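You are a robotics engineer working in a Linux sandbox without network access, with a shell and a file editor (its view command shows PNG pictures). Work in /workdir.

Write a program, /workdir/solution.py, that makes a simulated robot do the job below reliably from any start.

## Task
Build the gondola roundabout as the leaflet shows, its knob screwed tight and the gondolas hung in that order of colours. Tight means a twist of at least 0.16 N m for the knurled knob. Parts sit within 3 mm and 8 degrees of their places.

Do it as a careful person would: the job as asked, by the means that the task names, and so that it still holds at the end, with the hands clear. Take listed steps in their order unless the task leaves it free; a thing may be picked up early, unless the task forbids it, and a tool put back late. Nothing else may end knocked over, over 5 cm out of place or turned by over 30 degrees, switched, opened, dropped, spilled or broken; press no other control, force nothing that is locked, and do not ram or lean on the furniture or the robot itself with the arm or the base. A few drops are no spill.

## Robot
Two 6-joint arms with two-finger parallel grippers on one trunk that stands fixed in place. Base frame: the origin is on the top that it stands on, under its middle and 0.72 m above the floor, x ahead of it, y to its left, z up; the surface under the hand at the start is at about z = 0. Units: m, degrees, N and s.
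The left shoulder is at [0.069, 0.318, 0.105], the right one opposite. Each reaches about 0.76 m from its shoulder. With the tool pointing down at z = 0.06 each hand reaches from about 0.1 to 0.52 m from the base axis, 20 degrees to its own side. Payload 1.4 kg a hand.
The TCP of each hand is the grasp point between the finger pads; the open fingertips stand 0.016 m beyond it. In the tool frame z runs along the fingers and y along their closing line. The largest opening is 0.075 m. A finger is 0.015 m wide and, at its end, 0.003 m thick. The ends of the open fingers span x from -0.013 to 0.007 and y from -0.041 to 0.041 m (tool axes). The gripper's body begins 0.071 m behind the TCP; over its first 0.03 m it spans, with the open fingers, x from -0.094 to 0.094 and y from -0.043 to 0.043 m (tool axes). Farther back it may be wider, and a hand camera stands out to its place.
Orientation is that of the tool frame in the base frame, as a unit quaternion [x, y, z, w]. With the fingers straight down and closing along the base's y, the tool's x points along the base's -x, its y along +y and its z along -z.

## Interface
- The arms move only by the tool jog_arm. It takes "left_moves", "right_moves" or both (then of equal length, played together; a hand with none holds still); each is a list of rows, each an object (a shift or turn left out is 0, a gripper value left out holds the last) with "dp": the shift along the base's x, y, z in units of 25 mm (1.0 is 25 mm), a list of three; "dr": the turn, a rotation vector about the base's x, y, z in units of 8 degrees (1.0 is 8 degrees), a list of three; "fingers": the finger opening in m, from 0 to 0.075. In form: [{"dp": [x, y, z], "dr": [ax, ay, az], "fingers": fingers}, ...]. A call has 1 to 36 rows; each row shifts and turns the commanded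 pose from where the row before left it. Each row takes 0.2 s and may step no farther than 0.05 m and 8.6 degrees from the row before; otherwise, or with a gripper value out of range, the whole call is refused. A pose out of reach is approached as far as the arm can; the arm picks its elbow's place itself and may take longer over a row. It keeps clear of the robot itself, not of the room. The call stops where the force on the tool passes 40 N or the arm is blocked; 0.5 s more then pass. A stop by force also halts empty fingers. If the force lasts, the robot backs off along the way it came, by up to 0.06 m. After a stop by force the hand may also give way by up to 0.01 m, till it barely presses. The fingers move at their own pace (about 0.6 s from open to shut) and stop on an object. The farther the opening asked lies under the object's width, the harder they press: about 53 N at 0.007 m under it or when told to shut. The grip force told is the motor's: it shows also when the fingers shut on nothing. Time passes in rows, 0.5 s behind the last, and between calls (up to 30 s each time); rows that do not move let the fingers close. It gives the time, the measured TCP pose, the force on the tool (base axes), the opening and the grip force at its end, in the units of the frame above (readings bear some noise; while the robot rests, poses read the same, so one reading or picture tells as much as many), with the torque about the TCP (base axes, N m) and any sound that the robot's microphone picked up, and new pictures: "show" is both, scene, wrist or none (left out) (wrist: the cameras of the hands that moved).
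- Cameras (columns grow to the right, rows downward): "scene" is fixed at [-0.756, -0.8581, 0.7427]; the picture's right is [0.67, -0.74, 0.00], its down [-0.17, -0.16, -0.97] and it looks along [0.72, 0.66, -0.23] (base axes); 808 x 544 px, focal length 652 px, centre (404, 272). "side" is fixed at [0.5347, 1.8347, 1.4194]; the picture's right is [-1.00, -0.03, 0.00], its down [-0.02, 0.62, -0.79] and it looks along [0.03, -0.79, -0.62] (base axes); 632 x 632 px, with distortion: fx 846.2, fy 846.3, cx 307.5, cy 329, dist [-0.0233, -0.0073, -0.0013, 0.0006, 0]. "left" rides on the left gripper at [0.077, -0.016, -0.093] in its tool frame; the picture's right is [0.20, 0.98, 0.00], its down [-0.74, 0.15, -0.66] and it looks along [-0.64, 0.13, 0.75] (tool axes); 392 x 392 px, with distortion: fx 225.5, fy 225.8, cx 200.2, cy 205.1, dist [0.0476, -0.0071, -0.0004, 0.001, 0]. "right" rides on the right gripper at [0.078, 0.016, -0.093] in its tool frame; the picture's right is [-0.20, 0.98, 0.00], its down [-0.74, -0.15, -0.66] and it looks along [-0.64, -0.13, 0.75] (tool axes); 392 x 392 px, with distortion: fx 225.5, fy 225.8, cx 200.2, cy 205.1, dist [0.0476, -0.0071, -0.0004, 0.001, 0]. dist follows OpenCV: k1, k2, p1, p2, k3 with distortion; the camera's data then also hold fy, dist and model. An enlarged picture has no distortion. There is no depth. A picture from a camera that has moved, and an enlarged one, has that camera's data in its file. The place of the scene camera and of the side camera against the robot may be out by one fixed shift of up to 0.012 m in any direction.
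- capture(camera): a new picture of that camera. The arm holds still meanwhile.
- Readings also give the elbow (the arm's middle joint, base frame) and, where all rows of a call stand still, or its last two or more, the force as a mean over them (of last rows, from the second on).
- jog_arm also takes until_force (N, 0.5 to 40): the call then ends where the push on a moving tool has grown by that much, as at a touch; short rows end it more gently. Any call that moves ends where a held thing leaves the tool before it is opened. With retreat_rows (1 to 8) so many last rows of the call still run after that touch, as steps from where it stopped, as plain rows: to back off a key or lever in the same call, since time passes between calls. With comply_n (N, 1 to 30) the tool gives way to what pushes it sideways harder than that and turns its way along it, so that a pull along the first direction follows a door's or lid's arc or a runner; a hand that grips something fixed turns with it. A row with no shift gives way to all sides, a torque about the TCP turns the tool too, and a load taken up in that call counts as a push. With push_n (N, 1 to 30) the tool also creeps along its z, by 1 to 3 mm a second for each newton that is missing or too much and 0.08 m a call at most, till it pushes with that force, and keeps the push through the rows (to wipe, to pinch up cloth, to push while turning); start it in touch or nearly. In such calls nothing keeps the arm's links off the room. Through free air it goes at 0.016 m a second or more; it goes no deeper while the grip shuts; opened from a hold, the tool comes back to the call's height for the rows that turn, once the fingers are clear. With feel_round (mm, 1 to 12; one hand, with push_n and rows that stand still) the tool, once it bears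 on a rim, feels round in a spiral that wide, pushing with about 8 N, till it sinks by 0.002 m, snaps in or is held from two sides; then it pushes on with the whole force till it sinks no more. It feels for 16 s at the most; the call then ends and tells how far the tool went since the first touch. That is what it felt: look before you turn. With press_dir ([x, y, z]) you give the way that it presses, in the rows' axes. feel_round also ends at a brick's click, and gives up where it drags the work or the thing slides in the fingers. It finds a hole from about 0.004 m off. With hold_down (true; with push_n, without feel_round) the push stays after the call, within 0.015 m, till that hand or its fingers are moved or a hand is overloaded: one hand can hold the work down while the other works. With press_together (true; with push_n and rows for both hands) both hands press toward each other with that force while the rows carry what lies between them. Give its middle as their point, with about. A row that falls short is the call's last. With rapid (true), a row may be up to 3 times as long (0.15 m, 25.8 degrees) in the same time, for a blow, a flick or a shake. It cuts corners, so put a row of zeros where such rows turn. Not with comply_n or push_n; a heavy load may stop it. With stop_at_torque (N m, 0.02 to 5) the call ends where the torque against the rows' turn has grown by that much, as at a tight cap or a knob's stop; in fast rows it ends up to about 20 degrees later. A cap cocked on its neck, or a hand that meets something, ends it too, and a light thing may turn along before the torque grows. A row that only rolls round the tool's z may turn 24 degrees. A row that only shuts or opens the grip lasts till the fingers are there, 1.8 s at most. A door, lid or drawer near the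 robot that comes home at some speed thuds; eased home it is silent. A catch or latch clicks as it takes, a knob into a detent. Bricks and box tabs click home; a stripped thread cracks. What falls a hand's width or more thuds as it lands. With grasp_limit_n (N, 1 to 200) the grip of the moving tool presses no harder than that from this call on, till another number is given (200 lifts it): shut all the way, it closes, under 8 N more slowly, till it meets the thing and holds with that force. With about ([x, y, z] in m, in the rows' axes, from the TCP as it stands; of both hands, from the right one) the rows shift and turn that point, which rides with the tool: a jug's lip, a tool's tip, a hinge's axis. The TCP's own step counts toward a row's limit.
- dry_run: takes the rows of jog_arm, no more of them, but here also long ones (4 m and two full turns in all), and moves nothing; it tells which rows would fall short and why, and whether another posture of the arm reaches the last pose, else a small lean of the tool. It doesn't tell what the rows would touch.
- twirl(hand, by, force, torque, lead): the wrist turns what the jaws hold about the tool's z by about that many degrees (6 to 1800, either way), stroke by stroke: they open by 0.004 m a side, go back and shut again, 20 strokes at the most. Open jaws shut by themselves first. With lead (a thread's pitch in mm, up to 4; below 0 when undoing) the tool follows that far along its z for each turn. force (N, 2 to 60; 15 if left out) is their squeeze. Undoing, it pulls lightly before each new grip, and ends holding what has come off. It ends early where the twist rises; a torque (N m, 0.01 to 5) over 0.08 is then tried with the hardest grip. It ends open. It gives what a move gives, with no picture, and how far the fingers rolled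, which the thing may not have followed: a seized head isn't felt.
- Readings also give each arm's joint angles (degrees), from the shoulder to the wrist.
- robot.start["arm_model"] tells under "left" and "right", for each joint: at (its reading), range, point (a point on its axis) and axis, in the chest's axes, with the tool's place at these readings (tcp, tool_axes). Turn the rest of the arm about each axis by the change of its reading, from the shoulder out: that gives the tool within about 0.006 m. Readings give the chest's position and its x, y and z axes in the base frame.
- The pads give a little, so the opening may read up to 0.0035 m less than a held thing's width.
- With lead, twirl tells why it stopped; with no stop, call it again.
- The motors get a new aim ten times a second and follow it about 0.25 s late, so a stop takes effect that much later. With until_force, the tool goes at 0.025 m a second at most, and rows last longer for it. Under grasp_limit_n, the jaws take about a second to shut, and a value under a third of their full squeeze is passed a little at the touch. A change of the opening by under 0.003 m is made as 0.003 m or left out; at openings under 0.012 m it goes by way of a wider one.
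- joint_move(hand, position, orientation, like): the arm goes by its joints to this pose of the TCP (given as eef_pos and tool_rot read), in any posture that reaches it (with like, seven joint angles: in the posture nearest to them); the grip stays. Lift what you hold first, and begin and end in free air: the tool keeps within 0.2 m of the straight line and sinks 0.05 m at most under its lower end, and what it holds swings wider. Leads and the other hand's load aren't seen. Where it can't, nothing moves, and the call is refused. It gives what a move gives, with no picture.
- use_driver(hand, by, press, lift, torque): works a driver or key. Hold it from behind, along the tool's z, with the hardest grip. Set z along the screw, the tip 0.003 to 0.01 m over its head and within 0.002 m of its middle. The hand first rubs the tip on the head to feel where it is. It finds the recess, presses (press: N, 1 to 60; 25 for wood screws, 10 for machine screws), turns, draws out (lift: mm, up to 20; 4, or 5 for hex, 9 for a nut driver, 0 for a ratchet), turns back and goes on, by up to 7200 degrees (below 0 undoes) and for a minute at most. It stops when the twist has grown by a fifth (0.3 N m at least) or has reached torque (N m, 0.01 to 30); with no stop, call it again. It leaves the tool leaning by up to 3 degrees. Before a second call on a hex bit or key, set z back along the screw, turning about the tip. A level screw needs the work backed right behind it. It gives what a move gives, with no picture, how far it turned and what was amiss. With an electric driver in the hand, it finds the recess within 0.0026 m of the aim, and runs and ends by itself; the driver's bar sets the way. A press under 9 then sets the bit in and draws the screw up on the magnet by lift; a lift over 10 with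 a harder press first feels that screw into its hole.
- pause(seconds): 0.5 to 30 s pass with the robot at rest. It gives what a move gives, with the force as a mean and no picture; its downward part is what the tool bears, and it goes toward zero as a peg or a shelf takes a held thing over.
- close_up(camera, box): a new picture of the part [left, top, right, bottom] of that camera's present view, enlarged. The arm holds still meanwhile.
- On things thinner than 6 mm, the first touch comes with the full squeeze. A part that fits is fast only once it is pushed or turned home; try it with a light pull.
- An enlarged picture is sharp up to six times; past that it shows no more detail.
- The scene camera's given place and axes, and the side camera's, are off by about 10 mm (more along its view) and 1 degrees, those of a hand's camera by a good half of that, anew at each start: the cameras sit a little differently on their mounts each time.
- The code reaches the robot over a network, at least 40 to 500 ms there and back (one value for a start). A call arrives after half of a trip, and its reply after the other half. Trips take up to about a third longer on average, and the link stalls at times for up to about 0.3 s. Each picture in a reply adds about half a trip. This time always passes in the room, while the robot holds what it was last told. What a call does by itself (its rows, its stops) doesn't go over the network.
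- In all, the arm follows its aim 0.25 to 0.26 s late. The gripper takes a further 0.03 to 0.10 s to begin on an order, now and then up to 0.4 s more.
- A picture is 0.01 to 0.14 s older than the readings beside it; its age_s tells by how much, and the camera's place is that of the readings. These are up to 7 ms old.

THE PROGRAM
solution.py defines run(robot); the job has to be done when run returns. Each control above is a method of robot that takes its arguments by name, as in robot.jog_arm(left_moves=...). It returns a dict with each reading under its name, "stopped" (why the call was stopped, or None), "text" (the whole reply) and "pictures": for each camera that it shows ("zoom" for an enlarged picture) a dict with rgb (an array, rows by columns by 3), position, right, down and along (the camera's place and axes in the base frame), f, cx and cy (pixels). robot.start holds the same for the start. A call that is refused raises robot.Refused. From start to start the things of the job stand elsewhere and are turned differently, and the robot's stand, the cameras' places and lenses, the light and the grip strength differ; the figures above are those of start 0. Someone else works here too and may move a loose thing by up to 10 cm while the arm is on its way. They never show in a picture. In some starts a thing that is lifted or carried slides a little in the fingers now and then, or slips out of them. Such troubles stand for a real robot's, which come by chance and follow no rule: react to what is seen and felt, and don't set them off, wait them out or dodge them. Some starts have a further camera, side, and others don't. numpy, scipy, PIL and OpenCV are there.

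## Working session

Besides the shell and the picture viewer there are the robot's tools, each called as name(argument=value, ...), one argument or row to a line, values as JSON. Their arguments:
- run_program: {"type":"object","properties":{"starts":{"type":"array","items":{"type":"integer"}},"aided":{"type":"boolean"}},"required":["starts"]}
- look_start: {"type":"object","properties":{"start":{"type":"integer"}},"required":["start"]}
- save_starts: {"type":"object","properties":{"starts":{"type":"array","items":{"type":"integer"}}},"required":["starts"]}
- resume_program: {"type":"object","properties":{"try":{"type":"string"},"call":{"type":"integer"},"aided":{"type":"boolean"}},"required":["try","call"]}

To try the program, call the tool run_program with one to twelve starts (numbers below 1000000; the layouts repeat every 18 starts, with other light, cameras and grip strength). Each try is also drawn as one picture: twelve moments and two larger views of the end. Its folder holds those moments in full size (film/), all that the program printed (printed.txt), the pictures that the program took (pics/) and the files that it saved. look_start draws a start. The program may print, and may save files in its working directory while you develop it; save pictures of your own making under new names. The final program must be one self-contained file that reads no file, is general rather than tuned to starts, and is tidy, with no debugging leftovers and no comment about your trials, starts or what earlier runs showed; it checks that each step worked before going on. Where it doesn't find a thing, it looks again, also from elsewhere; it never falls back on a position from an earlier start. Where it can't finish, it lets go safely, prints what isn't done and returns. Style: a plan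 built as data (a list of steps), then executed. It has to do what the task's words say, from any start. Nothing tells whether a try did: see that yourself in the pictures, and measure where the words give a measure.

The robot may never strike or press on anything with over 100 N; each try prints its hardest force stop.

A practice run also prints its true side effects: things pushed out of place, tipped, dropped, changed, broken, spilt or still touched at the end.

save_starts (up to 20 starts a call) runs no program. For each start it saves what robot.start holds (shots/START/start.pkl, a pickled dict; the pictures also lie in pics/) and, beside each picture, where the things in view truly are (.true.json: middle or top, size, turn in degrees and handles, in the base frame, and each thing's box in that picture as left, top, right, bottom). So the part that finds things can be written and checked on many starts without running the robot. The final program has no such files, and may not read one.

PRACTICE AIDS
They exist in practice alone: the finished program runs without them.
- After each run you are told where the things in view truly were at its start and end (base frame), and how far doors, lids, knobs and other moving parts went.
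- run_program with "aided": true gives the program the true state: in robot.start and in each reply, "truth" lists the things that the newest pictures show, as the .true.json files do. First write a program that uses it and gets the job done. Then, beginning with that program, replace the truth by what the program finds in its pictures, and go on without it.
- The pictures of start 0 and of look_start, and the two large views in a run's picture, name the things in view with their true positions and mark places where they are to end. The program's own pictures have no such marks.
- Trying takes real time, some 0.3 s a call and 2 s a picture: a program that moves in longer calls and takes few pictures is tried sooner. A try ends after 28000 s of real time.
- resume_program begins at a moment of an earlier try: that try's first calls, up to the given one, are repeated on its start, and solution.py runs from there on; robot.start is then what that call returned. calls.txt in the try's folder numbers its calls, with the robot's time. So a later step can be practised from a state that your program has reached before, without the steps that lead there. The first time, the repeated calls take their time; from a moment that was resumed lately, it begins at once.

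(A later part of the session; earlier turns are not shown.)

```bash
cd /workdir && cat src/f_finding.py src/g_room.py
```

```text
# ---------------------------------------------------------------- calibration

VIEW_SPREAD = np.array([0.7 * MM] * 3 + [0.15] * 3)
RESTING = np.array([0.02, 0.02, 0.2 * MM, 0.1, 0.1, 10.0])


def camera_slopes(view):
    """How the camera shifts and turns with each calibration value."""
    kin, values, columns = view.kin, view.kin.calibration, []
    for step in np.diag(ARM_SPREAD) * 1e-3:
        kin.set_calibration(values + step)
        columns.append(np.concatenate(difference(view.pose, kin.camera(view.q))) / step.sum())
    kin.set_calibration(values)
    return np.transpose(columns)


def calibrate(kins, sightings, rounds):
    """Adjusts the arms' calibration and the things' poses to the (thing, Edges) pairs together."""
    things = list(dict.fromkeys(thing for thing, _ in sightings))
    views = list(dict.fromkeys(edges.view for _, edges in sightings))
    spreads = {**dict.fromkeys(kins, ARM_SPREAD), **dict.fromkeys(views, VIEW_SPREAD),
               **dict.fromkeys(things, RESTING)}
    spread = np.concatenate(list(spreads.values()))
    columns = dict(zip(spreads, np.split(np.arange(len(spread)), np.cumsum([len(s) for s in spreads.values()]))))
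    priors = {thing: thing.pose for thing in things}
    for _ in range(rounds):
        now = np.zeros(len(spread))
        for kin in kins:
            now[columns[kin]] = kin.calibration
        for thing in things:
            now[columns[thing]] = np.concatenate(difference(priors[thing], thing.pose))
        matrix, pull = np.diag(spread ** -2.0), now / spread ** 2
        for view in views:
            view.place()
        by_arm = {view: camera_slopes(view) for view in views}
        for thing, edges in sightings:
            view = edges.view
            own, misses = edges.equations(thing.pose, thing.pose[:3, 3])
            camera = -edges.equations(thing.pose, view.pose[:3, 3])[0]
            slopes = np.c_[own, camera, camera @ by_arm[view]]
            used = np.r_[columns[thing], columns[view], columns[view.kin]]
            matrix[np.ix_(used, used)] += slopes.T @ slopes
            pull[used] += slopes.T @ misses
        step = -np.linalg.solve(matrix, pull)
        for kin in kins:
            kin.set_calibration(kin.calibration + step[columns[kin]])
        for thing in things:
            thing.pose = moved(thing.pose, *step[columns[thing]].reshape(2, 3))
        for view in views:
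            view.pose = moved(view.kin.camera(view.q), *step[columns[view]].reshape(2, 3))


# ---------------------------------------------------------------- finding things on the table

CELL = 5 * MM
TABLE_GRID = np.stack(np.meshgrid(np.arange(-0.2, 0.75, CELL), np.arange(-0.7, 0.95, CELL), 0.0,
                                  indexing="ij"), -1)[:, :, 0]


def colour_at(views, colour, points):
    """How far the pictures agree that these points have a colour."""
    total, count = np.zeros(points.shape[:-1]), np.full(points.shape[:-1], 0.3)
    for view in views:
        distance = norm(points - view.pose[:3, 3])
        near = (distance < 0.65) & (view.depth(points) > 0.6 * distance)
        if near.any():
            pixels = view.project(points[near])
            shown = view.shows(pixels)
            total[near] += shown * sample(colour_map(view, colour).astype(np.float32) / 100 + NEUTRAL, pixels)
            count[near] += shown
    return total / count


def blobs(heat, radius, count):
    """The places of the strongest spots of about this radius in a map over TABLE_GRID; NaN is unknown."""
    known = np.isfinite(heat).astype(float)
    inner, outer = (cv2.GaussianBlur(np.nan_to_num(heat), (0, 0), size) / (cv2.GaussianBlur(known, (0, 0), size) + 0.1)
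                    for size in (0.6 * radius / CELL, 1.5 * radius / CELL))
    spots = (inner - 0.9 * outer) * known
    peaks = (spots == ndimage.maximum_filter(spots, int(2 * radius / CELL) | 1)) & (spots > max(0.02, 0.3 * spots.max()))
    return TABLE_GRID[peaks][np.argsort(-spots[peaks])[:count]]


def level_shifts(radius, step):
    steps = np.arange(-radius, radius + step / 2, step)
    shifts = np.array(list(itertools.product(steps, steps, [0.0])))
    return shifts[norm(shifts) <= radius]


def best_slide(views, shape, poses, shifts, others=(), blur=0):
    """Of these poses, each moved by each of the shifts, the one that matches best: its score and itself."""
    scores = np.array([np.mean([slide(view, shape, pose, shifts, others, blur) for view in views], 0) for pose in poses])
    which, where = np.unravel_index(scores.argmax(), scores.shape)
    return scores.max(), shift(shifts[where]) @ poses[which]


def slide_across(view, shape, poses, reach, others=()):
    """For each pose, the best match with a picture when it is shifted across the line of sight, and that shift."""
    shifts = level_shifts(reach, reach / 16) @ view.pose[:3, :3].T
    blur = int(np.clip(0.8 * MM * view.scale(apply(poses[0], shape.middle)), 1, 4))
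    scores = np.array([slide(view, shape, pose, shifts, others, blur) for pose in poses]) * (1 - 0.15 * norm(shifts) / reach)
    return scores.max(1), shifts[scores.argmax(1)]


def best_views(views, centre, radius, count):
    """The pictures that show most of this ball, and show it largest."""
    rim = centre + np.r_[np.eye(3), -np.eye(3), np.zeros((1, 3))] * radius
    worth = [((view.shows(view.project(rim)) & (view.depth(rim) > 0.03)).mean() - 0.5) * view.focal[0]
             / norm(centre - view.pose[:3, 3]) for view in views]
    return [views[k] for k in np.argsort(worth)[::-1][:count] if worth[k] > 0]


def fit_alone(view, shape, poses, others=()):
    """Fits a large shape in one picture whose camera may be some degrees off."""
    eye, pose = view.pose[:3, 3], poses[0]
    for degrees in (10, 3):
        ray = apply(pose, shape.middle) - eye
        reach = math.radians(degrees) * norm(ray)
        slid = best_slide([view], shape, poses, level_shifts(reach, reach / 24) @ view.pose[:3, :3].T, others, blur=3)[1]
        by = slid[:3, 3] - pose[:3, 3]
        swivel = pose_of(eye, np.degrees(np.cross(unit(ray), unit(ray + by)))) @ shift(-eye)
        found = fit([view], shape, swivel @ shift(-by) @ slid, (0.02, 0.02, 0.02, 2, 2, 4), others, tolerance=6 * MM, rounds=7)
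        pose = found.pose
        poses = pose @ turn(2, [-3, 0, 3])
        if found.edges > 0.7:
            break
    return found


def locate_base(views):
    shape, level = KINDS["base"].shape, TRAY_TOP * MM

    def ring_colours(view, pose):
        rim = heading(np.arange(0, 360, 45)) * 8.5
        return sum(sample(colour_map(view, colour).astype(np.float32), view.project(
            apply(pose, (rim + (x * SOCKET_OFFSET, y * SOCKET_OFFSET, PLATE_TOP)) * MM))).mean()
            for x, y, colour in SOCKETS.values())

    best = []
    for place in blobs(colour_at(views, "white", TABLE_GRID + UP * (level + PLATE_TOP * MM)), 0.1, 4) + UP * level:
        fits = [fit_alone(view, shape, upright(place, np.arange(-45, 45, 6)))
                for view in best_views(views, place, 0.07, 3)]
        best = max(best, fits, key=lambda group: sum(f.score for f in group))
    if not best or max(f.score for f in best) < 0.5:
        raise Trouble("the base was not found")
    clearest = max(best, key=lambda f: f.score * f.shown)
    pose = max(clearest.pose @ turn(2, np.arange(0, 360, 90)), key=lambda p: ring_colours(clearest.found[0].view, p))
    return upright([*np.median([f.pose[:2, 3] for f in best if f.score > 0.5], 0), level], bearing(pose[:3, 0]))


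def sight_base(views, base):
    """The base's edges in each of the pictures that show it well."""
    fits = [fit_alone(view, base.kind.shape, base.pose @ turn(2, np.arange(-8, 9, 4)))
            for view in best_views(views, base.pose[:3, 3], 0.05, len(views))]
    return [(base, f.found[0]) for f in fits if f.score > 0.5 and f.shown > 0.35]


def locate_fingers(kin, views):
    """Finds where the camera sits on the tool, from the open fingers that all its pictures show."""
    faces = []
    for rings in (finger_rings(side, WIDE)[:3] for side in (-1, 1)):
        faces += [Face(rings[0], "dark")] + [Face(np.array([low[k - 1], low[k], high[k], high[k - 1]]), "dark")
                                             for high, low in zip(rings, rings[1:]) for k in range(4)]
    shape, view = Shape(faces, 360), copy.copy(views[0])
    shape.painted[:] = False
    view.rgb, view.pose = np.mean([v.rgb for v in views], 0).astype(np.uint8), kin.told_mount
    view.clear = np.ones_like(view.clear)
    shifts = level_shifts(20 * MM, 0.5 * MM) @ view.pose[:3, :3].T
    poses = [shift(view.pose[:3, 2] * depth * MM) for depth in range(-20, 21, 2)]
    pose = best_slide([view], shape, poses, shifts, blur=1)[1]
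    for _ in range(2):
        found = fit([view], shape, pose, (0.01, 0.01, 0.01, 0.4, 0.4, 0.4), prior=np.eye(4), tolerance=0.8 * MM)
        pose = found.pose
    debug("fingers", kin.side, found.score, difference(np.eye(4), pose))  # dev
    if found.edges < 0.4:
        raise Trouble(f"the {kin.side} camera does not show its fingers")
    kin.camera_in_tool = inverse(pose) @ kin.told_mount
    kin.set_calibration(kin.calibration)


def locate_tray(views, base):
    """Finds the tray on which the base stands."""
    shape, others = KINDS["tray"].shape, [(base.kind.shape, base.pose)]
    pose = upright(base.pose[:3, 3])
    return fit(views, shape, pose, (0.02, 0.02, 0.1 * MM, 0.01, 0.01, 1), others, tolerance=6 * MM, count=900).pose


STANDING = (0.02, 0.02, 1.5 * MM, 1, 1, 20)
LYING = (0.02, 0.02, 3 * MM, 8, 8, 20)
LIKELY = 0.27    # the least score of a fit that is believed


def resting_poses(kind, place, levels, manner):
    """The poses in which a part may rest with its colour over this place."""
    if manner == "standing":
        poses = turn(2, np.arange(0, kind.shape.period or 1, min(30, 600 / kind.radius)))
    elif manner == "lying" and kind.lying:
        poses = raised(turn(2, np.arange(0, 360, 18)) @ turn(1, kind.lying[0]), kind.lying[1] * MM)
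    elif manner == "leaning" and len(levels) > 1 and not kind.shape.period:
        poses, levels = turn(2, np.arange(0, 360, 45)) @ turn(1, min(450 / kind.radius, 25)), [0.7 * max(levels)]
    else:
        return []
    poses = np.concatenate([raised(poses, level) for level in levels])
    return shift((place - apply(poses, kind.spot)) * (1, 1, 0)) @ poses


def guesses(room, kind, views, cells):
    """Yields fits of a kind of part at likely places among these cells, the cheaply found ones first."""
    others, floor = room.shapes(), TABLE_GRID[cells] + np.outer(room.level(TABLE_GRID[cells]), UP)

    def heat_at(height):
        heat = np.full(cells.shape, np.nan)
        heat[cells] = colour_at(views, kind.colour, floor + UP * height)
        return heat

    def fits(places, manner, reach, view_count):
        slid = []
        for place in places:
            levels = np.unique(room.level(place + heading(np.arange(0, 360, 45)) * min(kind.radius, 30) * MM))
            poses = resting_poses(kind, place, levels, manner)
            near = best_views(views, place + kind.spot, 0.7 * kind.shape.reach, 5)
            if len(poses) and len(near) > 1:
                slid.append((*best_slide(near[:view_count], kind.shape, poses, level_shifts(reach, 1.2 * MM), others, 1), near))
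        for _, pose, near in sorted(slid, key=lambda entry: -entry[0])[:3]:
            yield fit(near, kind.shape, pose, STANDING if manner == "standing" else LYING, others, tolerance=2 * MM, count=150)

    radius, heat = min(kind.radius, 60) * MM, heat_at(kind.spot[2])
    yield from fits(blobs(heat, radius, 5), "standing", 0.016 + radius / 4, 4)
    yield from fits(blobs(heat_at(min(radius, 0.02)), radius, 3), "lying", 0.016, 3)
    yield from fits(blobs(heat, radius, 5), "leaning", 0.016, 3)
    step = max(7, round(kind.radius * MM / CELL))
    tiles = TABLE_GRID[::step, ::step][ndimage.maximum_filter(np.nan_to_num(heat), step)[::step, ::step] > 0.4]
    swept = list(fits(tiles, "standing", 0.75 * step * CELL, 2))
    yield from swept
    yield from fits([found.pose[:3, 3] * (1, 1, 0) for found in swept], "leaning", 0.016, 3)


def locate_part(room, kind, views, cells):
    """The best fit of a kind of part on the free ones among these cells of TABLE_GRID, or None."""
    best = None
    spots = TABLE_GRID + np.multiply.outer(room.level(TABLE_GRID).clip(TRAY_TOP * MM), UP) + kind.spot
    for found in guesses(room, kind, views, cells & room.vacant(spots)):
        if found.score > (best.score if best else 0.5 * LIKELY) and room.has_space(kind, found.pose):
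            best = found
            if best.score > kind.sure:
                break
    return best


# ---------------------------------------------------------------- what the arms have to keep clear of

FAR = 0.04
TRUNK = [drum(50, 0, 50), drum(32, 50, 160), box((-260, 10), (-32, 32), (100, 800))]
FOOT = [box((-36, 36), (-100, 100), (0, 4)), drum(40, 0, 140)]
# The cores that the robot's own guard keeps the hands away from.
CORES = {"trunk": [drum(34, 0, 40), drum(7, -40, 500).at(shift((0.008, 0, 0.09)) @ turn(1, -19))],
         "foot": box((-22, 22), (-88, 88), (0, 42)), "shoulder": box((-30, 44), (-5, 5), (-12, 12)),
         "upper arm": box((-10, 10), (-20, 20), (0, 264))}
TABLE = box((-900, 900), (-1500, 1500), (-100, 0))
# Round the tray, in its frame: the leaflet and its stand, a rack, a box, two benches and the wall.
FURNITURE = [box((-3, 8), (-290, 140), (0, 305)).at(shift((0.195, 0, -TRAY_TOP * MM)) @ turn(1, 29)),
             box((215, 400), (-290, 130), (-9, 25)), box((260, 400), (-290, 130), (-9, 100)), box((155, 385), (-475, -335), (-9, 40)),
             box((145, 400), (-700, -465), (-9, 40)), box((-130, 500), (525, 1500), (-9, 185)),
             box((-300, 500), (-1800, -715), (-9, 230)), box((390, 600), (-1800, 1500), (-9, 1500))]
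# Until they have been seen: whatever stands on the table, and whatever stands round it.
UNSEEN_PARTS = [box((-900, 900), (-1500, 1500), (0, 95))]
UNSEEN_FURNITURE = UNSEEN_PARTS + [box((near, 900), (-1500, 1500), (0, top))
                                   for near, top in ((100, 205), (520, 300), (600, 1500))]


def gaps_to(groups, some_balls):
    """The gap from each ball to the nearest solid of these groups, up to FAR."""
    flat = some_balls.reshape(-1, 4)
    gaps = np.full(len(flat), FAR)
    lows, highs = np.array((flat[:, :3] - flat[:, 3:] - FAR).T), np.array((flat[:, :3] + flat[:, 3:] + FAR).T)
    for solids in filter(None, groups):
        corners = np.concatenate([solid.corners for solid in solids])
        near = np.flatnonzero(lows[2] < corners[:, 2].max())
        for k in (1, 0):
            near = near[(lows[k, near] < corners[:, k].max()) & (highs[k, near] > corners[:, k].min())]
        for solid in solids if len(near) else ():
            gaps[near] = np.minimum(gaps[near], solid.distances(flat[near, :3]) - flat[near, 3])
    return gaps.reshape(some_balls.shape[:-1])


def guard_gap(kin, q, hand):
    """How far these postures are from being refused because the hand would meet the robot's body."""
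    frames, hand = kin.frames(q), hand[hand[:, 3] > 0]
    guarded = np.concatenate([placed(frames[3], WRIST_BALLS + (0, 0, 0, 15 * MM)),
                              placed(frames[6], np.c_[hand[:, :3], np.minimum(hand[:, 3] + 22 * MM, 37 * MM)])], -2)
    feet = [[CORES["foot"].at(shift(kin.foot * (1, side, 0)))] for side in (-1, 1)]
    return np.min([gaps_to([CORES["trunk"], *feet], guarded),
                   gaps_to([[CORES["shoulder"]]], placed(inverse(frames[0]), guarded)),
                   gaps_to([[CORES["upper arm"]]], placed(inverse(frames[1]), guarded))], (0, -1))


def thinned(some_balls):
    """All the large balls and a few of the small ones."""
    radii = some_balls.reshape(-1, *some_balls.shape[-2:])[0, :, 3]
    return some_balls[..., (radii > 15 * MM) | (np.arange(len(radii)) % 3 == 0), :]


def gap_between(ones, others):
    """Roughly the least gap between two sets of balls; either may be a stack of sets."""
    ones, others = thinned(ones).astype(np.float32), thinned(others).astype(np.float32)
    a, b = ones[..., :3], np.swapaxes(others[..., :3], -1, -2)
    squares = (a * a).sum(-1)[..., None] + (b * b).sum(-2)[..., None, :] - 2 * a @ b
    return (np.sqrt(np.abs(squares)) - ones[..., 3, None] - others[..., None, :, 3]).min((-1, -2))


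def sight_lines(eyes, targets):
    """Small balls along the lines from the eyes to the targets, but for their ends."""
    way = unit(targets - eyes)
    points = np.linspace(eyes + 0.03 * way, targets - 0.02 * way, 30, axis=1)
    return np.concatenate([points, np.full(points.shape[:2] + (1,), 4 * MM)], -1)


class Room:
    """What is known of the table and of the things on it."""

    def __init__(self, names):
        self.things = {name: Thing(name, KINDS[name.rstrip(" 12")]) for name in ("tray", "base", *names)}
        self.tray, self.base = self.things["tray"], self.things["base"]
        self.parts = [self.things[name] for name in names]
        self.kins = []
        self.unseen = UNSEEN_FURNITURE

    @property
    def fixtures(self):
        feet = [solid.at(kin.stand @ shift(kin.foot * (1, 1, 0))) for kin in self.kins for solid in FOOT]
        return TRUNK + feet + ([] if self.tray.pose is None else [solid.at(self.tray.pose) for solid in FURNITURE])

    def standing(self, ignore=()):
        return [thing for thing in self.things.values() if thing.pose is not None and thing not in ignore]

    def shapes(self, ignore=()):
        """The shapes that may hide something from a camera, with their poses."""
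        return [(thing.kind.shape, thing.pose) for thing in self.standing(ignore)]

    def obstacles(self, ignore=()):
        """Groups of solids: all that stands on the table or round it."""
        return [[solid] for solid in self.fixtures] + [thing.solids for thing in self.standing(ignore)]

    def floor(self):
        tray = [] if self.tray.pose is None else [box(TRAY_X, TRAY_Y, (-TRAY_TOP, 0)).at(self.tray.pose)]
        return [[TABLE], tray]

    def level(self, points):
        """The height of the base's plate, the tray or the bare table under these points."""
        x, y, _ = np.moveaxis(apply(inverse(self.tray.pose), points), -1, 0) / MM
        on_tray = (x > TRAY_X[0]) & (x < TRAY_X[1]) & (y > TRAY_Y[0]) & (y < TRAY_Y[1])
        on_plate = np.abs(apply(inverse(self.base.pose), points)[..., :2]).max(-1) < self.base.kind.radius * MM
        return (TRAY_TOP * on_tray + PLATE_TOP * on_plate) * MM

    def move(self, thing, pose):
        """Notes a thing's new pose; what it carries goes along."""
        for rider in self.parts:
            if rider.on is thing:
                self.move(rider, pose @ inverse(thing.pose) @ rider.pose)
        thing.pose = pose

    def vacant(self, points):
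        """Where nothing is known to stand."""
        return gaps_to(self.obstacles(), np.insert(points, 3, 0.0, -1)) > 3 * MM

    def has_space(self, kind, pose):
        body = placed(pose, np.r_[kind.balls, [[*kind.spot, 7 * MM]]])
        return gaps_to([thing.solids for thing in self.standing()], body).min() > -4 * MM
```

```bash
cd /workdir && cat src/h_arm.py src/i_survey.py
```

```text
# ---------------------------------------------------------------- moving an arm

LEVERS = np.array([6.5, 6.5, 6, 4, 3, 2.5]) * MM   # about how far a degree of each joint moves the hand
BERTH = 16 * MM
SLACK = 3.0
# A joint stands still while its command lies within a band round it, which widens with its load.
BAND = np.array([0.3, 0.25, 0.25, 0.6, 0.65, 0.68])
BAND_PER_LOAD = np.array([0.105, 0.105, 0.105, 0.55, 0.55, 0.55])
BAND_MIDDLE = np.array([0, -0.05, -0.12, 0, 0, 0])
# A command of one row moves it by a share of what exceeds a threshold, which also grows with its load.
PULSE = np.array([0.6, 0.8, 0.75, 0.6, 0.9, 0.9])
PULSE_PER_LOAD = np.array([0, 0.14, 0.14, 0.9, 0.9, 0.9])
PULSE_SHARE = np.array([0.9, 0.9, 0.9, 0.5, 0.36, 0.45])


def travel(one, other):
    return norm((one - other) * LEVERS)


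def batches(items, size):
    return [items[first:first + size] for first in range(0, len(items), size)]


def eased(count):
    return (1 - np.cos(np.linspace(0, math.pi, count + 1)[1:])) / 2


class Arm:
    """Moves one arm without touching anything, and takes pictures with its camera."""

    def __init__(self, robot, room, side):
        self.robot, self.room, self.side = robot, room, side
        self.kin = Kinematics(side, robot.start)
        self.lens = View(robot.start["pictures"][side], self.kin)
        self.other = self.load = self.load_in_tool = self.refuge = None
        self.random = np.random.default_rng(0)
        self.home = np.array([25.0 * self.kin.sign, -20, 72, 78, 0, 0])
        self.read(robot.start)
        self.aim, self.adrift = self.q, True
        self.lead, self.stickiness = np.zeros(6), np.zeros((6, 2))
        self.lookouts = self.random.uniform((-125, -60, 35, -50, -62, -110), (125, 75, 160, 83, 62, 110), (70000, 6))
        self.place_lookouts()
        room.kins.append(self.kin)

    def place_lookouts(self):
        """Keeps those of the sampled postures that bring the camera over the table."""
        cameras = np.concatenate([self.kin.camera(some) for some in np.array_split(self.lookouts, 20)])
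        keep = (cameras[:, 2, 3] > 0.07) & (cameras[:, 2, 3] < 0.55) & (cameras[:, 2, 2] < 0.5) & (cameras[:, 0, 3] > -0.1)
        self.lookouts, self.cameras = self.lookouts[keep], cameras[keep].astype(np.float32)

    def read(self, reply):
        self.reply = reply
        self.q = (self.kin.joints_of(reply[f"{self.side}_joint angles"])
                  + self.kin.flange_joints(self.kin.flange_read(reply))) / 2
        self.opening, self.torque = max(reply[f"{self.side}_opening"], 0.0), reply[f"{self.side}_torque"]

    @property
    def tool(self):
        return self.kin.tool(self.q)

    # -------- keeping clear

    def hand(self):
        """The hand as it is, with its load: balls in the tool frame."""
        load = placed(self.load_in_tool, self.load.kind.balls) if self.load else np.zeros((0, 4))
        return np.r_[hand_balls(self.kin, self.opening), load]

    def body(self, q, hand=None):
        return np.concatenate([link_balls(self.kin, q), placed(self.kin.tool(q), self.hand() if hand is None else hand)], -2)

    def clearance(self, q, hand=None, ignore=(), alone=False):
        """The least gap at each of these postures; alone takes the other arm to be at home."""
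        hand = self.hand() if hand is None else hand
        body = self.body(q, hand)[..., 3:, :]
        may_graze = 8 * MM * (body[..., 3] < 4 * MM)    # the fingertips and the load may come down to the table
        return np.min([gaps_to(self.room.obstacles(ignore) + [self.room.unseen], body).min(-1),
                       (gaps_to(self.room.floor(), body) + may_graze).min(-1), guard_gap(self.kin, q, hand) + 2 * MM,
                       gap_between(body, self.other.body(self.other.home if alone else self.other.q)) - 15 * MM], 0)

    def escape(self, q):
        """Postures that lead step by step from this one into the open."""
        chain = [q]
        for _ in range(6):
            tries = chain[-1] + unit(self.random.normal(0, 1, (60, 6))) * 0.014 / LEVERS
            chain.append(tries[np.minimum(self.clearance(tries), 8 * MM * self.kin.slack(tries)).argmax()])
        return chain[1:]

    def route(self, goal):
        """Postures that lead to the goal by straight joint moves; None if there is no way."""
        start = self.q
        tight = self.clearance(np.array([start, goal])) - 1.5 * MM

        def free(one, other):
            q = np.linspace(one, other, int(travel(one, other) / (9 * MM)) + 3)
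            needed = np.minimum(tight[0] + 0.15 * travel(q, start), tight[1] + 0.15 * travel(q, goal))
            return (self.clearance(q) >= np.minimum(needed, BERTH)).all()

        if free(start, goal):
            return [goal]
        for count in (40, 60, 200):
            share, lift = self.random.uniform(-0.2, 1.2, (count, 1)).clip(0, 1), self.random.uniform(0.1, 1, (count, 1))
            vias = start + share * (goal - start)
            vias += lift * ((self.home - vias) * (0, 1, 1, 0.5, 0.5, 0.3) + self.random.normal(0, count ** 0.5 * 1.5, (count, 6)))
            vias = vias[(self.kin.slack(vias) > SLACK) & (np.abs(vias[:, 4]) < 70) & (self.clearance(vias) > BERTH)]
            nodes = np.array([start, goal, *vias, *(self.escape(start) + self.escape(goal) if count > 40 else [])])
            lengths, checked = travel(nodes[:, None], nodes) + 0.05, set()
            for _ in range(count * 2):
                total, before = dijkstra(lengths, indices=1, return_predecessors=True)
                if np.isinf(total[0]):
                    break
                path = [0]
                while path[-1] != 1:
                    path.append(before[path[-1]])
                for a, b in zip(path, path[1:]):
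                    if (a, b) not in checked and not free(nodes[a], nodes[b]):
                        lengths[a, b] = lengths[b, a] = np.inf
                        break
                    checked.add((a, b))
                else:
                    return list(nodes[path[1:]])
        return None

    # -------- moving

    def play(self, aims, fingers=None, **options):
        """Commands these postures, one to a row. Tells whether all rows were played."""
        rows = []
        _G["aims"] = np.array([self.aim, *aims])  # dev
        for aim in aims:
            by, rotvec = difference(self.kin.flange(self.aim), self.kin.flange(aim))
            count = int(max(norm(by) / 0.049, norm(rotvec) / 8.5)) + 1
            row = {"dp": (by / 0.025 / count).tolist(), "dr": (rotvec / 8 / count).tolist()}
            rows += [row if fingers is None else {**row, "fingers": float(fingers)}] * count
            self.aim = aim
        for batch in batches(rows, 36):
            self.read(self.robot.jog_arm(**{f"{self.side}_moves": batch}, **options))
            if self.load and (self.opening < 3 * MM or "left the tool" in str(self.reply["stopped"])):
                debug("lost", self.reply["stopped"], self.opening, self.tool[:3, 3])  # dev
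                lost, self.load = self.load, None
                self.regain_aim()
                raise Trouble(f"the {lost.name} slipped out of the {self.side} hand")
            hindrance = self.reply["stopped"] or next((key for key in self.reply if "out of reach" in key), None)
            if hindrance:
                debug("hindered", self.reply["stopped"], self.reply.get(hindrance), travel(self.q, self.aim))  # dev
                stopped = self.reply["stopped"] or travel(self.q, self.aim) > 0.02
                self.regain_aim()
                if stopped and "stop_at_torque" not in options:
                    raise Trouble(f"the {self.side} arm was stopped: {hindrance}")
                return False
        return True

    def neutral(self, q):
        """The command under which the joints rest at q without straining either way."""
        return q + BAND_MIDDLE

    def glide(self, path, rest=2, friction=1.0, **options):
        """Follows these postures, each joint led by as much as its friction takes."""
        path = np.array(path)
        ahead = np.diff(np.r_[[self.q], path], axis=0)
        way = np.tanh(ahead / np.maximum(np.abs(ahead).max(1, keepdims=True), 1e-6) * np.abs(ahead).sum(0).max() / 0.12)
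        leads = friction * way * (BAND + BAND_PER_LOAD * np.abs(self.kin.weight_torques(path))) / 2
        aims, self.lead = self.neutral(path) + leads, leads[-1]
        if np.abs(path[:, 0] - self.q[0]).max() < 0.06:
            aims[:, 0], self.lead[0] = self.aim[0], 0.0    # the yaw joint has backlash, so it is left alone
        return self.play(list(aims) + [aims[-1]] * rest, **options)

    def swing(self, goal, rest=0):
        """A straight move of the joints."""
        count = int(max(travel(self.q, goal) / 0.032, norm(goal - self.q) / 6.5)) + 2
        self.glide(self.q + np.outer(eased(count), goal - self.q), rest)

    def line(self, goal, speed=0.06, rest=2, **options):
        """A straight move of the tool to this pose."""
        start = self.tool
        by, rotvec = difference(start, goal)
        count = int(max(norm(by), norm(rotvec) * 2 * MM) / (0.2 * speed)) + 2
        path = self.kin.joints(np.array([moved(start, by * share, rotvec * share) for share in eased(count)]))
        if self.kin.slack(path).min() < min(0.8, self.kin.slack(self.q) - 0.1):
            raise Trouble(f"the {self.side} arm cannot reach there")
        self.glide(path, rest, friction=1.5, **options)

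    def back_out(self):
        """Withdraws the tool from between things, to the pose noted on the way in."""
        refuge, self.refuge = self.refuge, None
        if refuge is not None:
            self.line(refuge, 0.045, rest=0)

    def nudge(self, step):
        """Moves the joints by fractions of a degree, with a brief pulse, and learns how hard they stick."""
        start, way = self.q, np.sign(step) * (np.abs(step) * LEVERS > 0.12 * MM)
        which = np.arange(6), (way > 0).astype(int)
        rest = np.r_[self.aim[0] - self.lead[0], self.neutral(start)[1:]]
        threshold = PULSE + PULSE_PER_LOAD * np.abs(self.kin.weight_torques(start)) + self.stickiness[which]
        self.lead = np.zeros(6)
        self.play([rest + way * (threshold + np.minimum(np.abs(step) / PULSE_SHARE, np.abs(step) + 1))] + [rest + step] * 2)
        short = way * (step - (self.q - start))
        self.stickiness[which] = np.clip(self.stickiness[which] + np.clip(0.5 * short / PULSE_SHARE, -0.15, 0.15), -0.4, 0.6)

    def settle(self, goal, point=PINCH, gauge=np.eye(3) / MM):
        """Nudges a point of the tool to where the goal pose has it. gauge turns a miss into shares of what is allowed."""
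        weights = block_diag(gauge, 0.4 * MM * np.linalg.norm(gauge, 2) * np.eye(3))
        reluctance = np.diag([3.0, 6.0, 0.1, 0.1, 0.1]) * (MM * np.linalg.norm(gauge, 2)) ** 2
        for _ in range(6):
            miss = weights @ np.concatenate(difference(self.tool @ shift(point), goal @ shift(point)))
            if norm(miss[:3]) < 1 or self.adrift or guard_gap(self.kin, self.q, self.hand()) < 0.012:
                return
            slopes = weights @ self.kin.slopes(self.q, apply(self.kin.flange(self.q), point))[:, 1:]
            self.nudge(np.r_[0, np.linalg.solve(slopes.T @ slopes + reluctance, slopes.T @ miss)])

    def follow(self, route):
        self.regain_aim()
        for via in route:
            self.swing(via, rest=2 * (via is route[-1]))

    def regain_aim(self):
        """The commanded pose drifts, and is unknown after a stop; an absolute move makes it known again."""
        flange = self.kin.flange(self.q)
        self.aim, self.lead, self.adrift = self.q, np.zeros(6), False
        try:
            self.read(self.robot.joint_move(hand=self.side, position=flange[:3, 3].tolist(),
                                            orientation=Rotation.from_matrix(flange[:3, :3]).as_quat().tolist(),
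                                            like=list(self.reply[f"{self.side}_joint angles"])))
        except self.robot.Refused:
            self.adrift = True
        debug("regain", self.side, self.adrift, self.q - self.aim)  # dev

    def go(self, goal):
        """Moves through free air to this posture, and sends the other arm home if it is in the way."""
        crowded = self.clearance(goal) < min(BERTH, self.clearance(goal, alone=True))
        route = None if crowded else self.route(goal)
        if route is None:
            self.other.follow(self.other.route(self.other.home) or [self.other.q])
            route = self.route(goal)
        if route is None:
            raise Trouble(f"the {self.side} arm finds no free way")
        self.follow(route)

    def set_fingers(self, opening, **options):
        self.play([self.aim], opening, **options)

    # -------- looking

    def sights(self, targets, radius):
        """Yields for each target the rays to it from all lookouts, and which of them have a ball there in the picture."""
        self.lens.opening = self.opening
        self.lens.place()
        self.lens.hide_own_gripper(3 * MM)
        window = cv2.distanceTransform(np.pad(self.lens.clear, 1), cv2.DIST_L2, 3)
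        for target in targets:
            rays = np.float32(target) - self.cameras[:, :3, 3]
            local = np.einsum("ni,nij->nj", rays, self.cameras[:, :3, :3])
            room = sample(window, self.lens.project(apply(self.lens.pose, local)).clip(-9, 999) + 1)
            yield rays, (local[:, 2] > 0.08) & (room * local[:, 2] > 6 * local[:, 2] + radius * self.lens.focal[0])

    def vantages(self, costs, target, ignore, avoid):
        """Yields the lookouts that are free, with nothing between camera and target, cheapest first."""
        for batch in batches(np.argsort(costs)[:np.isfinite(costs).sum()], 100):
            q = self.lookouts[batch]
            good = self.clearance(q) > 1.3 * BERTH
            if target is not None:
                sight = sight_lines(self.cameras[batch, :3, 3], target)
                good &= ((gaps_to(self.room.obstacles(ignore), sight).min(1) > 0)
                         & (gap_between(sight, link_balls(self.kin, q)) > 0) & (gap_between(sight[:, :-3], avoid[0]) > 0))
            yield from (posture for posture in q[good] if gap_between(self.body(posture), avoid).min() > 0.04)

    def go_to_lookout(self, costs, target=None, ignore=(), avoid=None):
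        """Moves to the lookout that costs least; False if none will do. avoid holds postures of the other arm."""
        avoid = self.other.body(np.array([self.other.q]) if avoid is None else avoid)
        for posture in itertools.islice(self.vantages(costs + 0.2 * travel(self.lookouts, self.q), target, ignore, avoid), 4):
            route = self.route(posture)
            if route:
                self.follow(route)
                return True
        return False

    def face(self, targets, radius, dislike, **options):
        """Moves to a lookout that shows balls at all targets and has a free sight of the first. dislike rates the rays to it."""
        rays, seen = zip(*self.sights(targets, radius))
        return self.go_to_lookout(np.where(np.all(seen, 0), dislike(rays[0]), np.inf), targets[0], **options)

    def look(self, target=None, radius=0.0):
        """A picture from the hand's camera: the whole, or enlarged round a ball."""
        if target is None:
            picture = self.robot.capture(camera=self.side)["pictures"][self.side]
        else:
            self.lens.pose = self.kin.camera(self.q)
            size = self.lens.size.min()
            half = int(np.clip(radius * self.lens.scale(target), size / 12 + 1, size / 2))
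            low = (self.lens.project(target) - half).clip(0, size - 2 * half).round().astype(int)
            picture = self.robot.close_up(camera=self.side, box=[*low.tolist(), *(low + 2 * half).tolist()])["pictures"]["zoom"]
        view = View(picture, self.kin, self.opening)
        view.hide_own_gripper(1.2 * MM)
        other = self.other
        view.hide([apply(other.tool, block) for block in gripper_blocks(other.opening)],
                  2 * MM * view.focal[0] / norm(other.tool[:3, 3] - view.pose[:3, 3]))
        view.hide_balls(np.r_[link_balls(self.kin, self.q)[:len(UPPER_ARM_BALLS)],
                              other.body(other.q, hand_balls(other.kin, 0)[:-2 * len(FINGER_BALLS)])])
        return view


# ---------------------------------------------------------------- the survey

def grid(xs, ys, z):
    return np.array(list(itertools.product(xs, ys, [z])))


def cells_round(place, radius):
    return norm((TABLE_GRID - place)[..., :2]) < radius


class Surveyor:
    """Looks over the table with both hands' cameras, calibrates the arms and finds the things."""

    def __init__(self, room, arms):
        self.room, self.arms, self.views = room, arms, []
        self.kins = [arm.kin for arm in arms]

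    def cover(self, arm, points, need, count, near, variety=0.0):
        """Takes up to count pictures that best show the points that need it, from as near as near (m)."""
        def worth(rays):
            return np.minimum(near / norm(rays), 1) ** 2 * (0.15 - 0.55 * unit(rays)[:, 2])

        promise = np.array([worth(rays) * seen for rays, seen in arm.sights(points, 0.012)], np.float16)
        novelty = np.full(len(arm.lookouts), 90.0)
        for _ in range(count):
            gains = sum(wanted * row.astype(np.float32) for wanted, row in zip(need, promise))
            if not arm.go_to_lookout(-gains / gains.max() * (novelty > 20) - variety * novelty / 90):
                break
            view = arm.look()
            self.views.append(view)
            eye = view.pose[:3, 3]
            shown = view.shows(view.project(points), 8) & (view.depth(points) > 0.05)
            shown &= gaps_to([self.room.fixtures], sight_lines(eye, points)).min(1) > 0
            need *= 1 - worth(points - eye) * shown
            novelty = np.minimum(novelty, norm(arm.lookouts - arm.q))

    def adjust(self, tolerances):
        """Adjusts the arms' calibration and the things' poses to all the pictures."""
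        for tolerance in tolerances:
            sightings = []
            for thing in self.room.standing():
                shape, others = thing.kind.shape, self.room.shapes([thing])
                views = self.views if shape.reach > 0.1 else best_views(self.views, thing.middle, shape.reach, 6)
                found = [find_edges(view, shape, thing.pose, tolerance, others, 500 if shape.reach > 0.1 else 120) for view in views]
                sightings += [(thing, edges.weigh(thing.pose)) for edges in found if len(edges.points) > 30]
            calibrate(self.kins, sightings, 2)

    def raise_hands(self):
        for arm in self.arms:
            arm.swing(np.array([arm.q[0], 0, 62, 80, 0, arm.q[5]]))
            arm.regain_aim()
            arm.play([arm.aim] * 3, WIDE, show="wrist")
            arm.kin.take_mount(arm.reply)

    def find_bearings(self):
        """From high up, finds the fingers, the base and the tray, and by that the furniture."""
        room, points = self.room, grid(np.arange(0.15, 0.5, 0.06), np.arange(-0.45, 0.5, 0.06), 0.03)
        for arm in self.arms:
            self.cover(arm, points, np.ones(len(points)), 5, 0.5, variety=0.2)
            locate_fingers(arm.kin, [view for view in self.views if view.kin is arm.kin])
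            arm.set_fingers(0.0)
            arm.go(arm.home)
        for view in self.views:
            view.place()
            view.hide([apply(view.tool, block) for block in gripper_blocks(view.opening)], 3)
        room.base.pose = locate_base(self.views)
        calibrate(self.kins, sight_base(self.views, room.base), 4)
        room.tray.pose = locate_tray(self.views, room.base)
        room.unseen = UNSEEN_PARTS

    def calibrate_arms(self):
        """Looks at the base from unlike postures, and adjusts the arms' models to the pictures."""
        base = self.room.base
        points = apply(base.pose, np.r_[grid((-90, 0, 90), (-90, 0, 90), PLATE_TOP), [(0, 0, MAST_TOP)] * 2] * MM)
        for arm in self.arms:
            arm.place_lookouts()
            self.cover(arm, points, np.ones(len(points)), 4, 0.3, variety=0.5)
            arm.go(arm.home)
        calibrate(self.kins, sight_base(self.views, base), 4)
        for view in self.views:
            view.place()
        self.room.tray.pose = locate_tray(self.views, base)
        self.adjust([3 * MM, MM])

    def look_over_table(self):
        """Returns new pictures of the whole table."""
        first = len(self.views)
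        points = apply(self.room.tray.pose, grid(np.arange(-0.35, 0.31, 0.05), np.arange(-0.66, 0.5, 0.05), 0.02))
        points = points[(gaps_to([self.room.fixtures], np.insert(points, 3, 0.0, 1)) > 0.01) & (points[:, 0] > -0.1)]
        need = np.where(self.room.level(points) > 0, 1.0, 0.5)
        for arm in self.arms:
            own = norm(points - arm.kin.foot) < norm(points - arm.other.kin.foot) + 0.05
            arm.place_lookouts()
            self.cover(arm, points[own], need[own] * arm.random.uniform(0.5, 1, own.sum()), 4 + int(8 * own.mean()), 0.25)
            arm.go(arm.home)
        return self.views[first:]

    def look_round(self, place, radius, count):
        """Returns new pictures of the table round a place."""
        first, arm = len(self.views), min(self.arms, key=lambda a: norm(place - a.kin.foot))
        points = place * (1, 1, 0) + level_shifts(radius, radius / 3) + UP * 0.025
        self.cover(arm, points, np.ones(len(points)), count, 0.12 + radius, variety=0.3)
        return self.views[first:]

    def find(self, part, views, cells):
        """Looks for a part in these pictures; at a doubtful find, it takes a closer look."""
        for _ in range(2):
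            found = locate_part(self.room, part.kind, views, cells)
            if found and found.score < min(part.kind.sure, 1.3 * LIKELY):
                place = apply(found.pose, part.kind.spot)
                debug("doubt", part.name, found.score, place)  # dev
                cells = cells & ~cells_round(place, 0.03)
                found = locate_part(self.room, part.kind, self.look_round(place, 0.04, 3), cells_round(place, 0.06))
                if not found or found.score < LIKELY:
                    continue
            part.pose = found and found.pose
            debug("found", part.name, found and (round(found.score, 2), found.pose[:3, 3], lean(found.pose).round()))  # dev
            break

    def find_parts(self, views):
        """Finds all parts whose place is not known, the most telling ones first."""
        for fresh in (False, True):
            missing = [part for part in self.room.parts if part.pose is None]
            if missing and fresh:
                views = self.look_over_table()
            for part in sorted(missing, key=lambda p: list(KINDS.values()).index(p.kind)):
                self.find(part, views, cells_round(UP, np.inf))

    def survey(self):
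        self.raise_hands()
        self.find_bearings()
        views = list(self.views)
        self.calibrate_arms()
        views += self.look_over_table()
        self.adjust([3 * MM, MM, 0.3 * MM])
        self.find_parts(views)
        self.adjust([MM, 0.3 * MM])
        self.views, self.room.unseen = [], []

    def take_stock(self):
        """Looks over the table anew, and finds again whatever is no longer where it was."""
        room = self.room
        self.views, room.unseen = [], UNSEEN_PARTS
        views = self.look_over_table()
        for thing in [room.base] + [part for part in room.parts if part.pose is not None and not part.on]:
            shape = thing.kind.shape
            found = fit(best_views(views, thing.middle, 0.5 * shape.reach, 5), shape, thing.pose,
                        RESTING if thing is room.base else STANDING, room.shapes([thing]), tolerance=3 * MM, count=150)
            debug("stock", thing.name, found.score, dmm(thing.pose, found.pose))  # dev
            if thing is room.base:
                room.move(thing, found.pose if found.score > LIKELY else locate_base(views))
            else:
                thing.pose = found.pose if found.score > thing.kind.sure else None
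        self.find_parts(views)
        self.views, room.unseen = [], []
```

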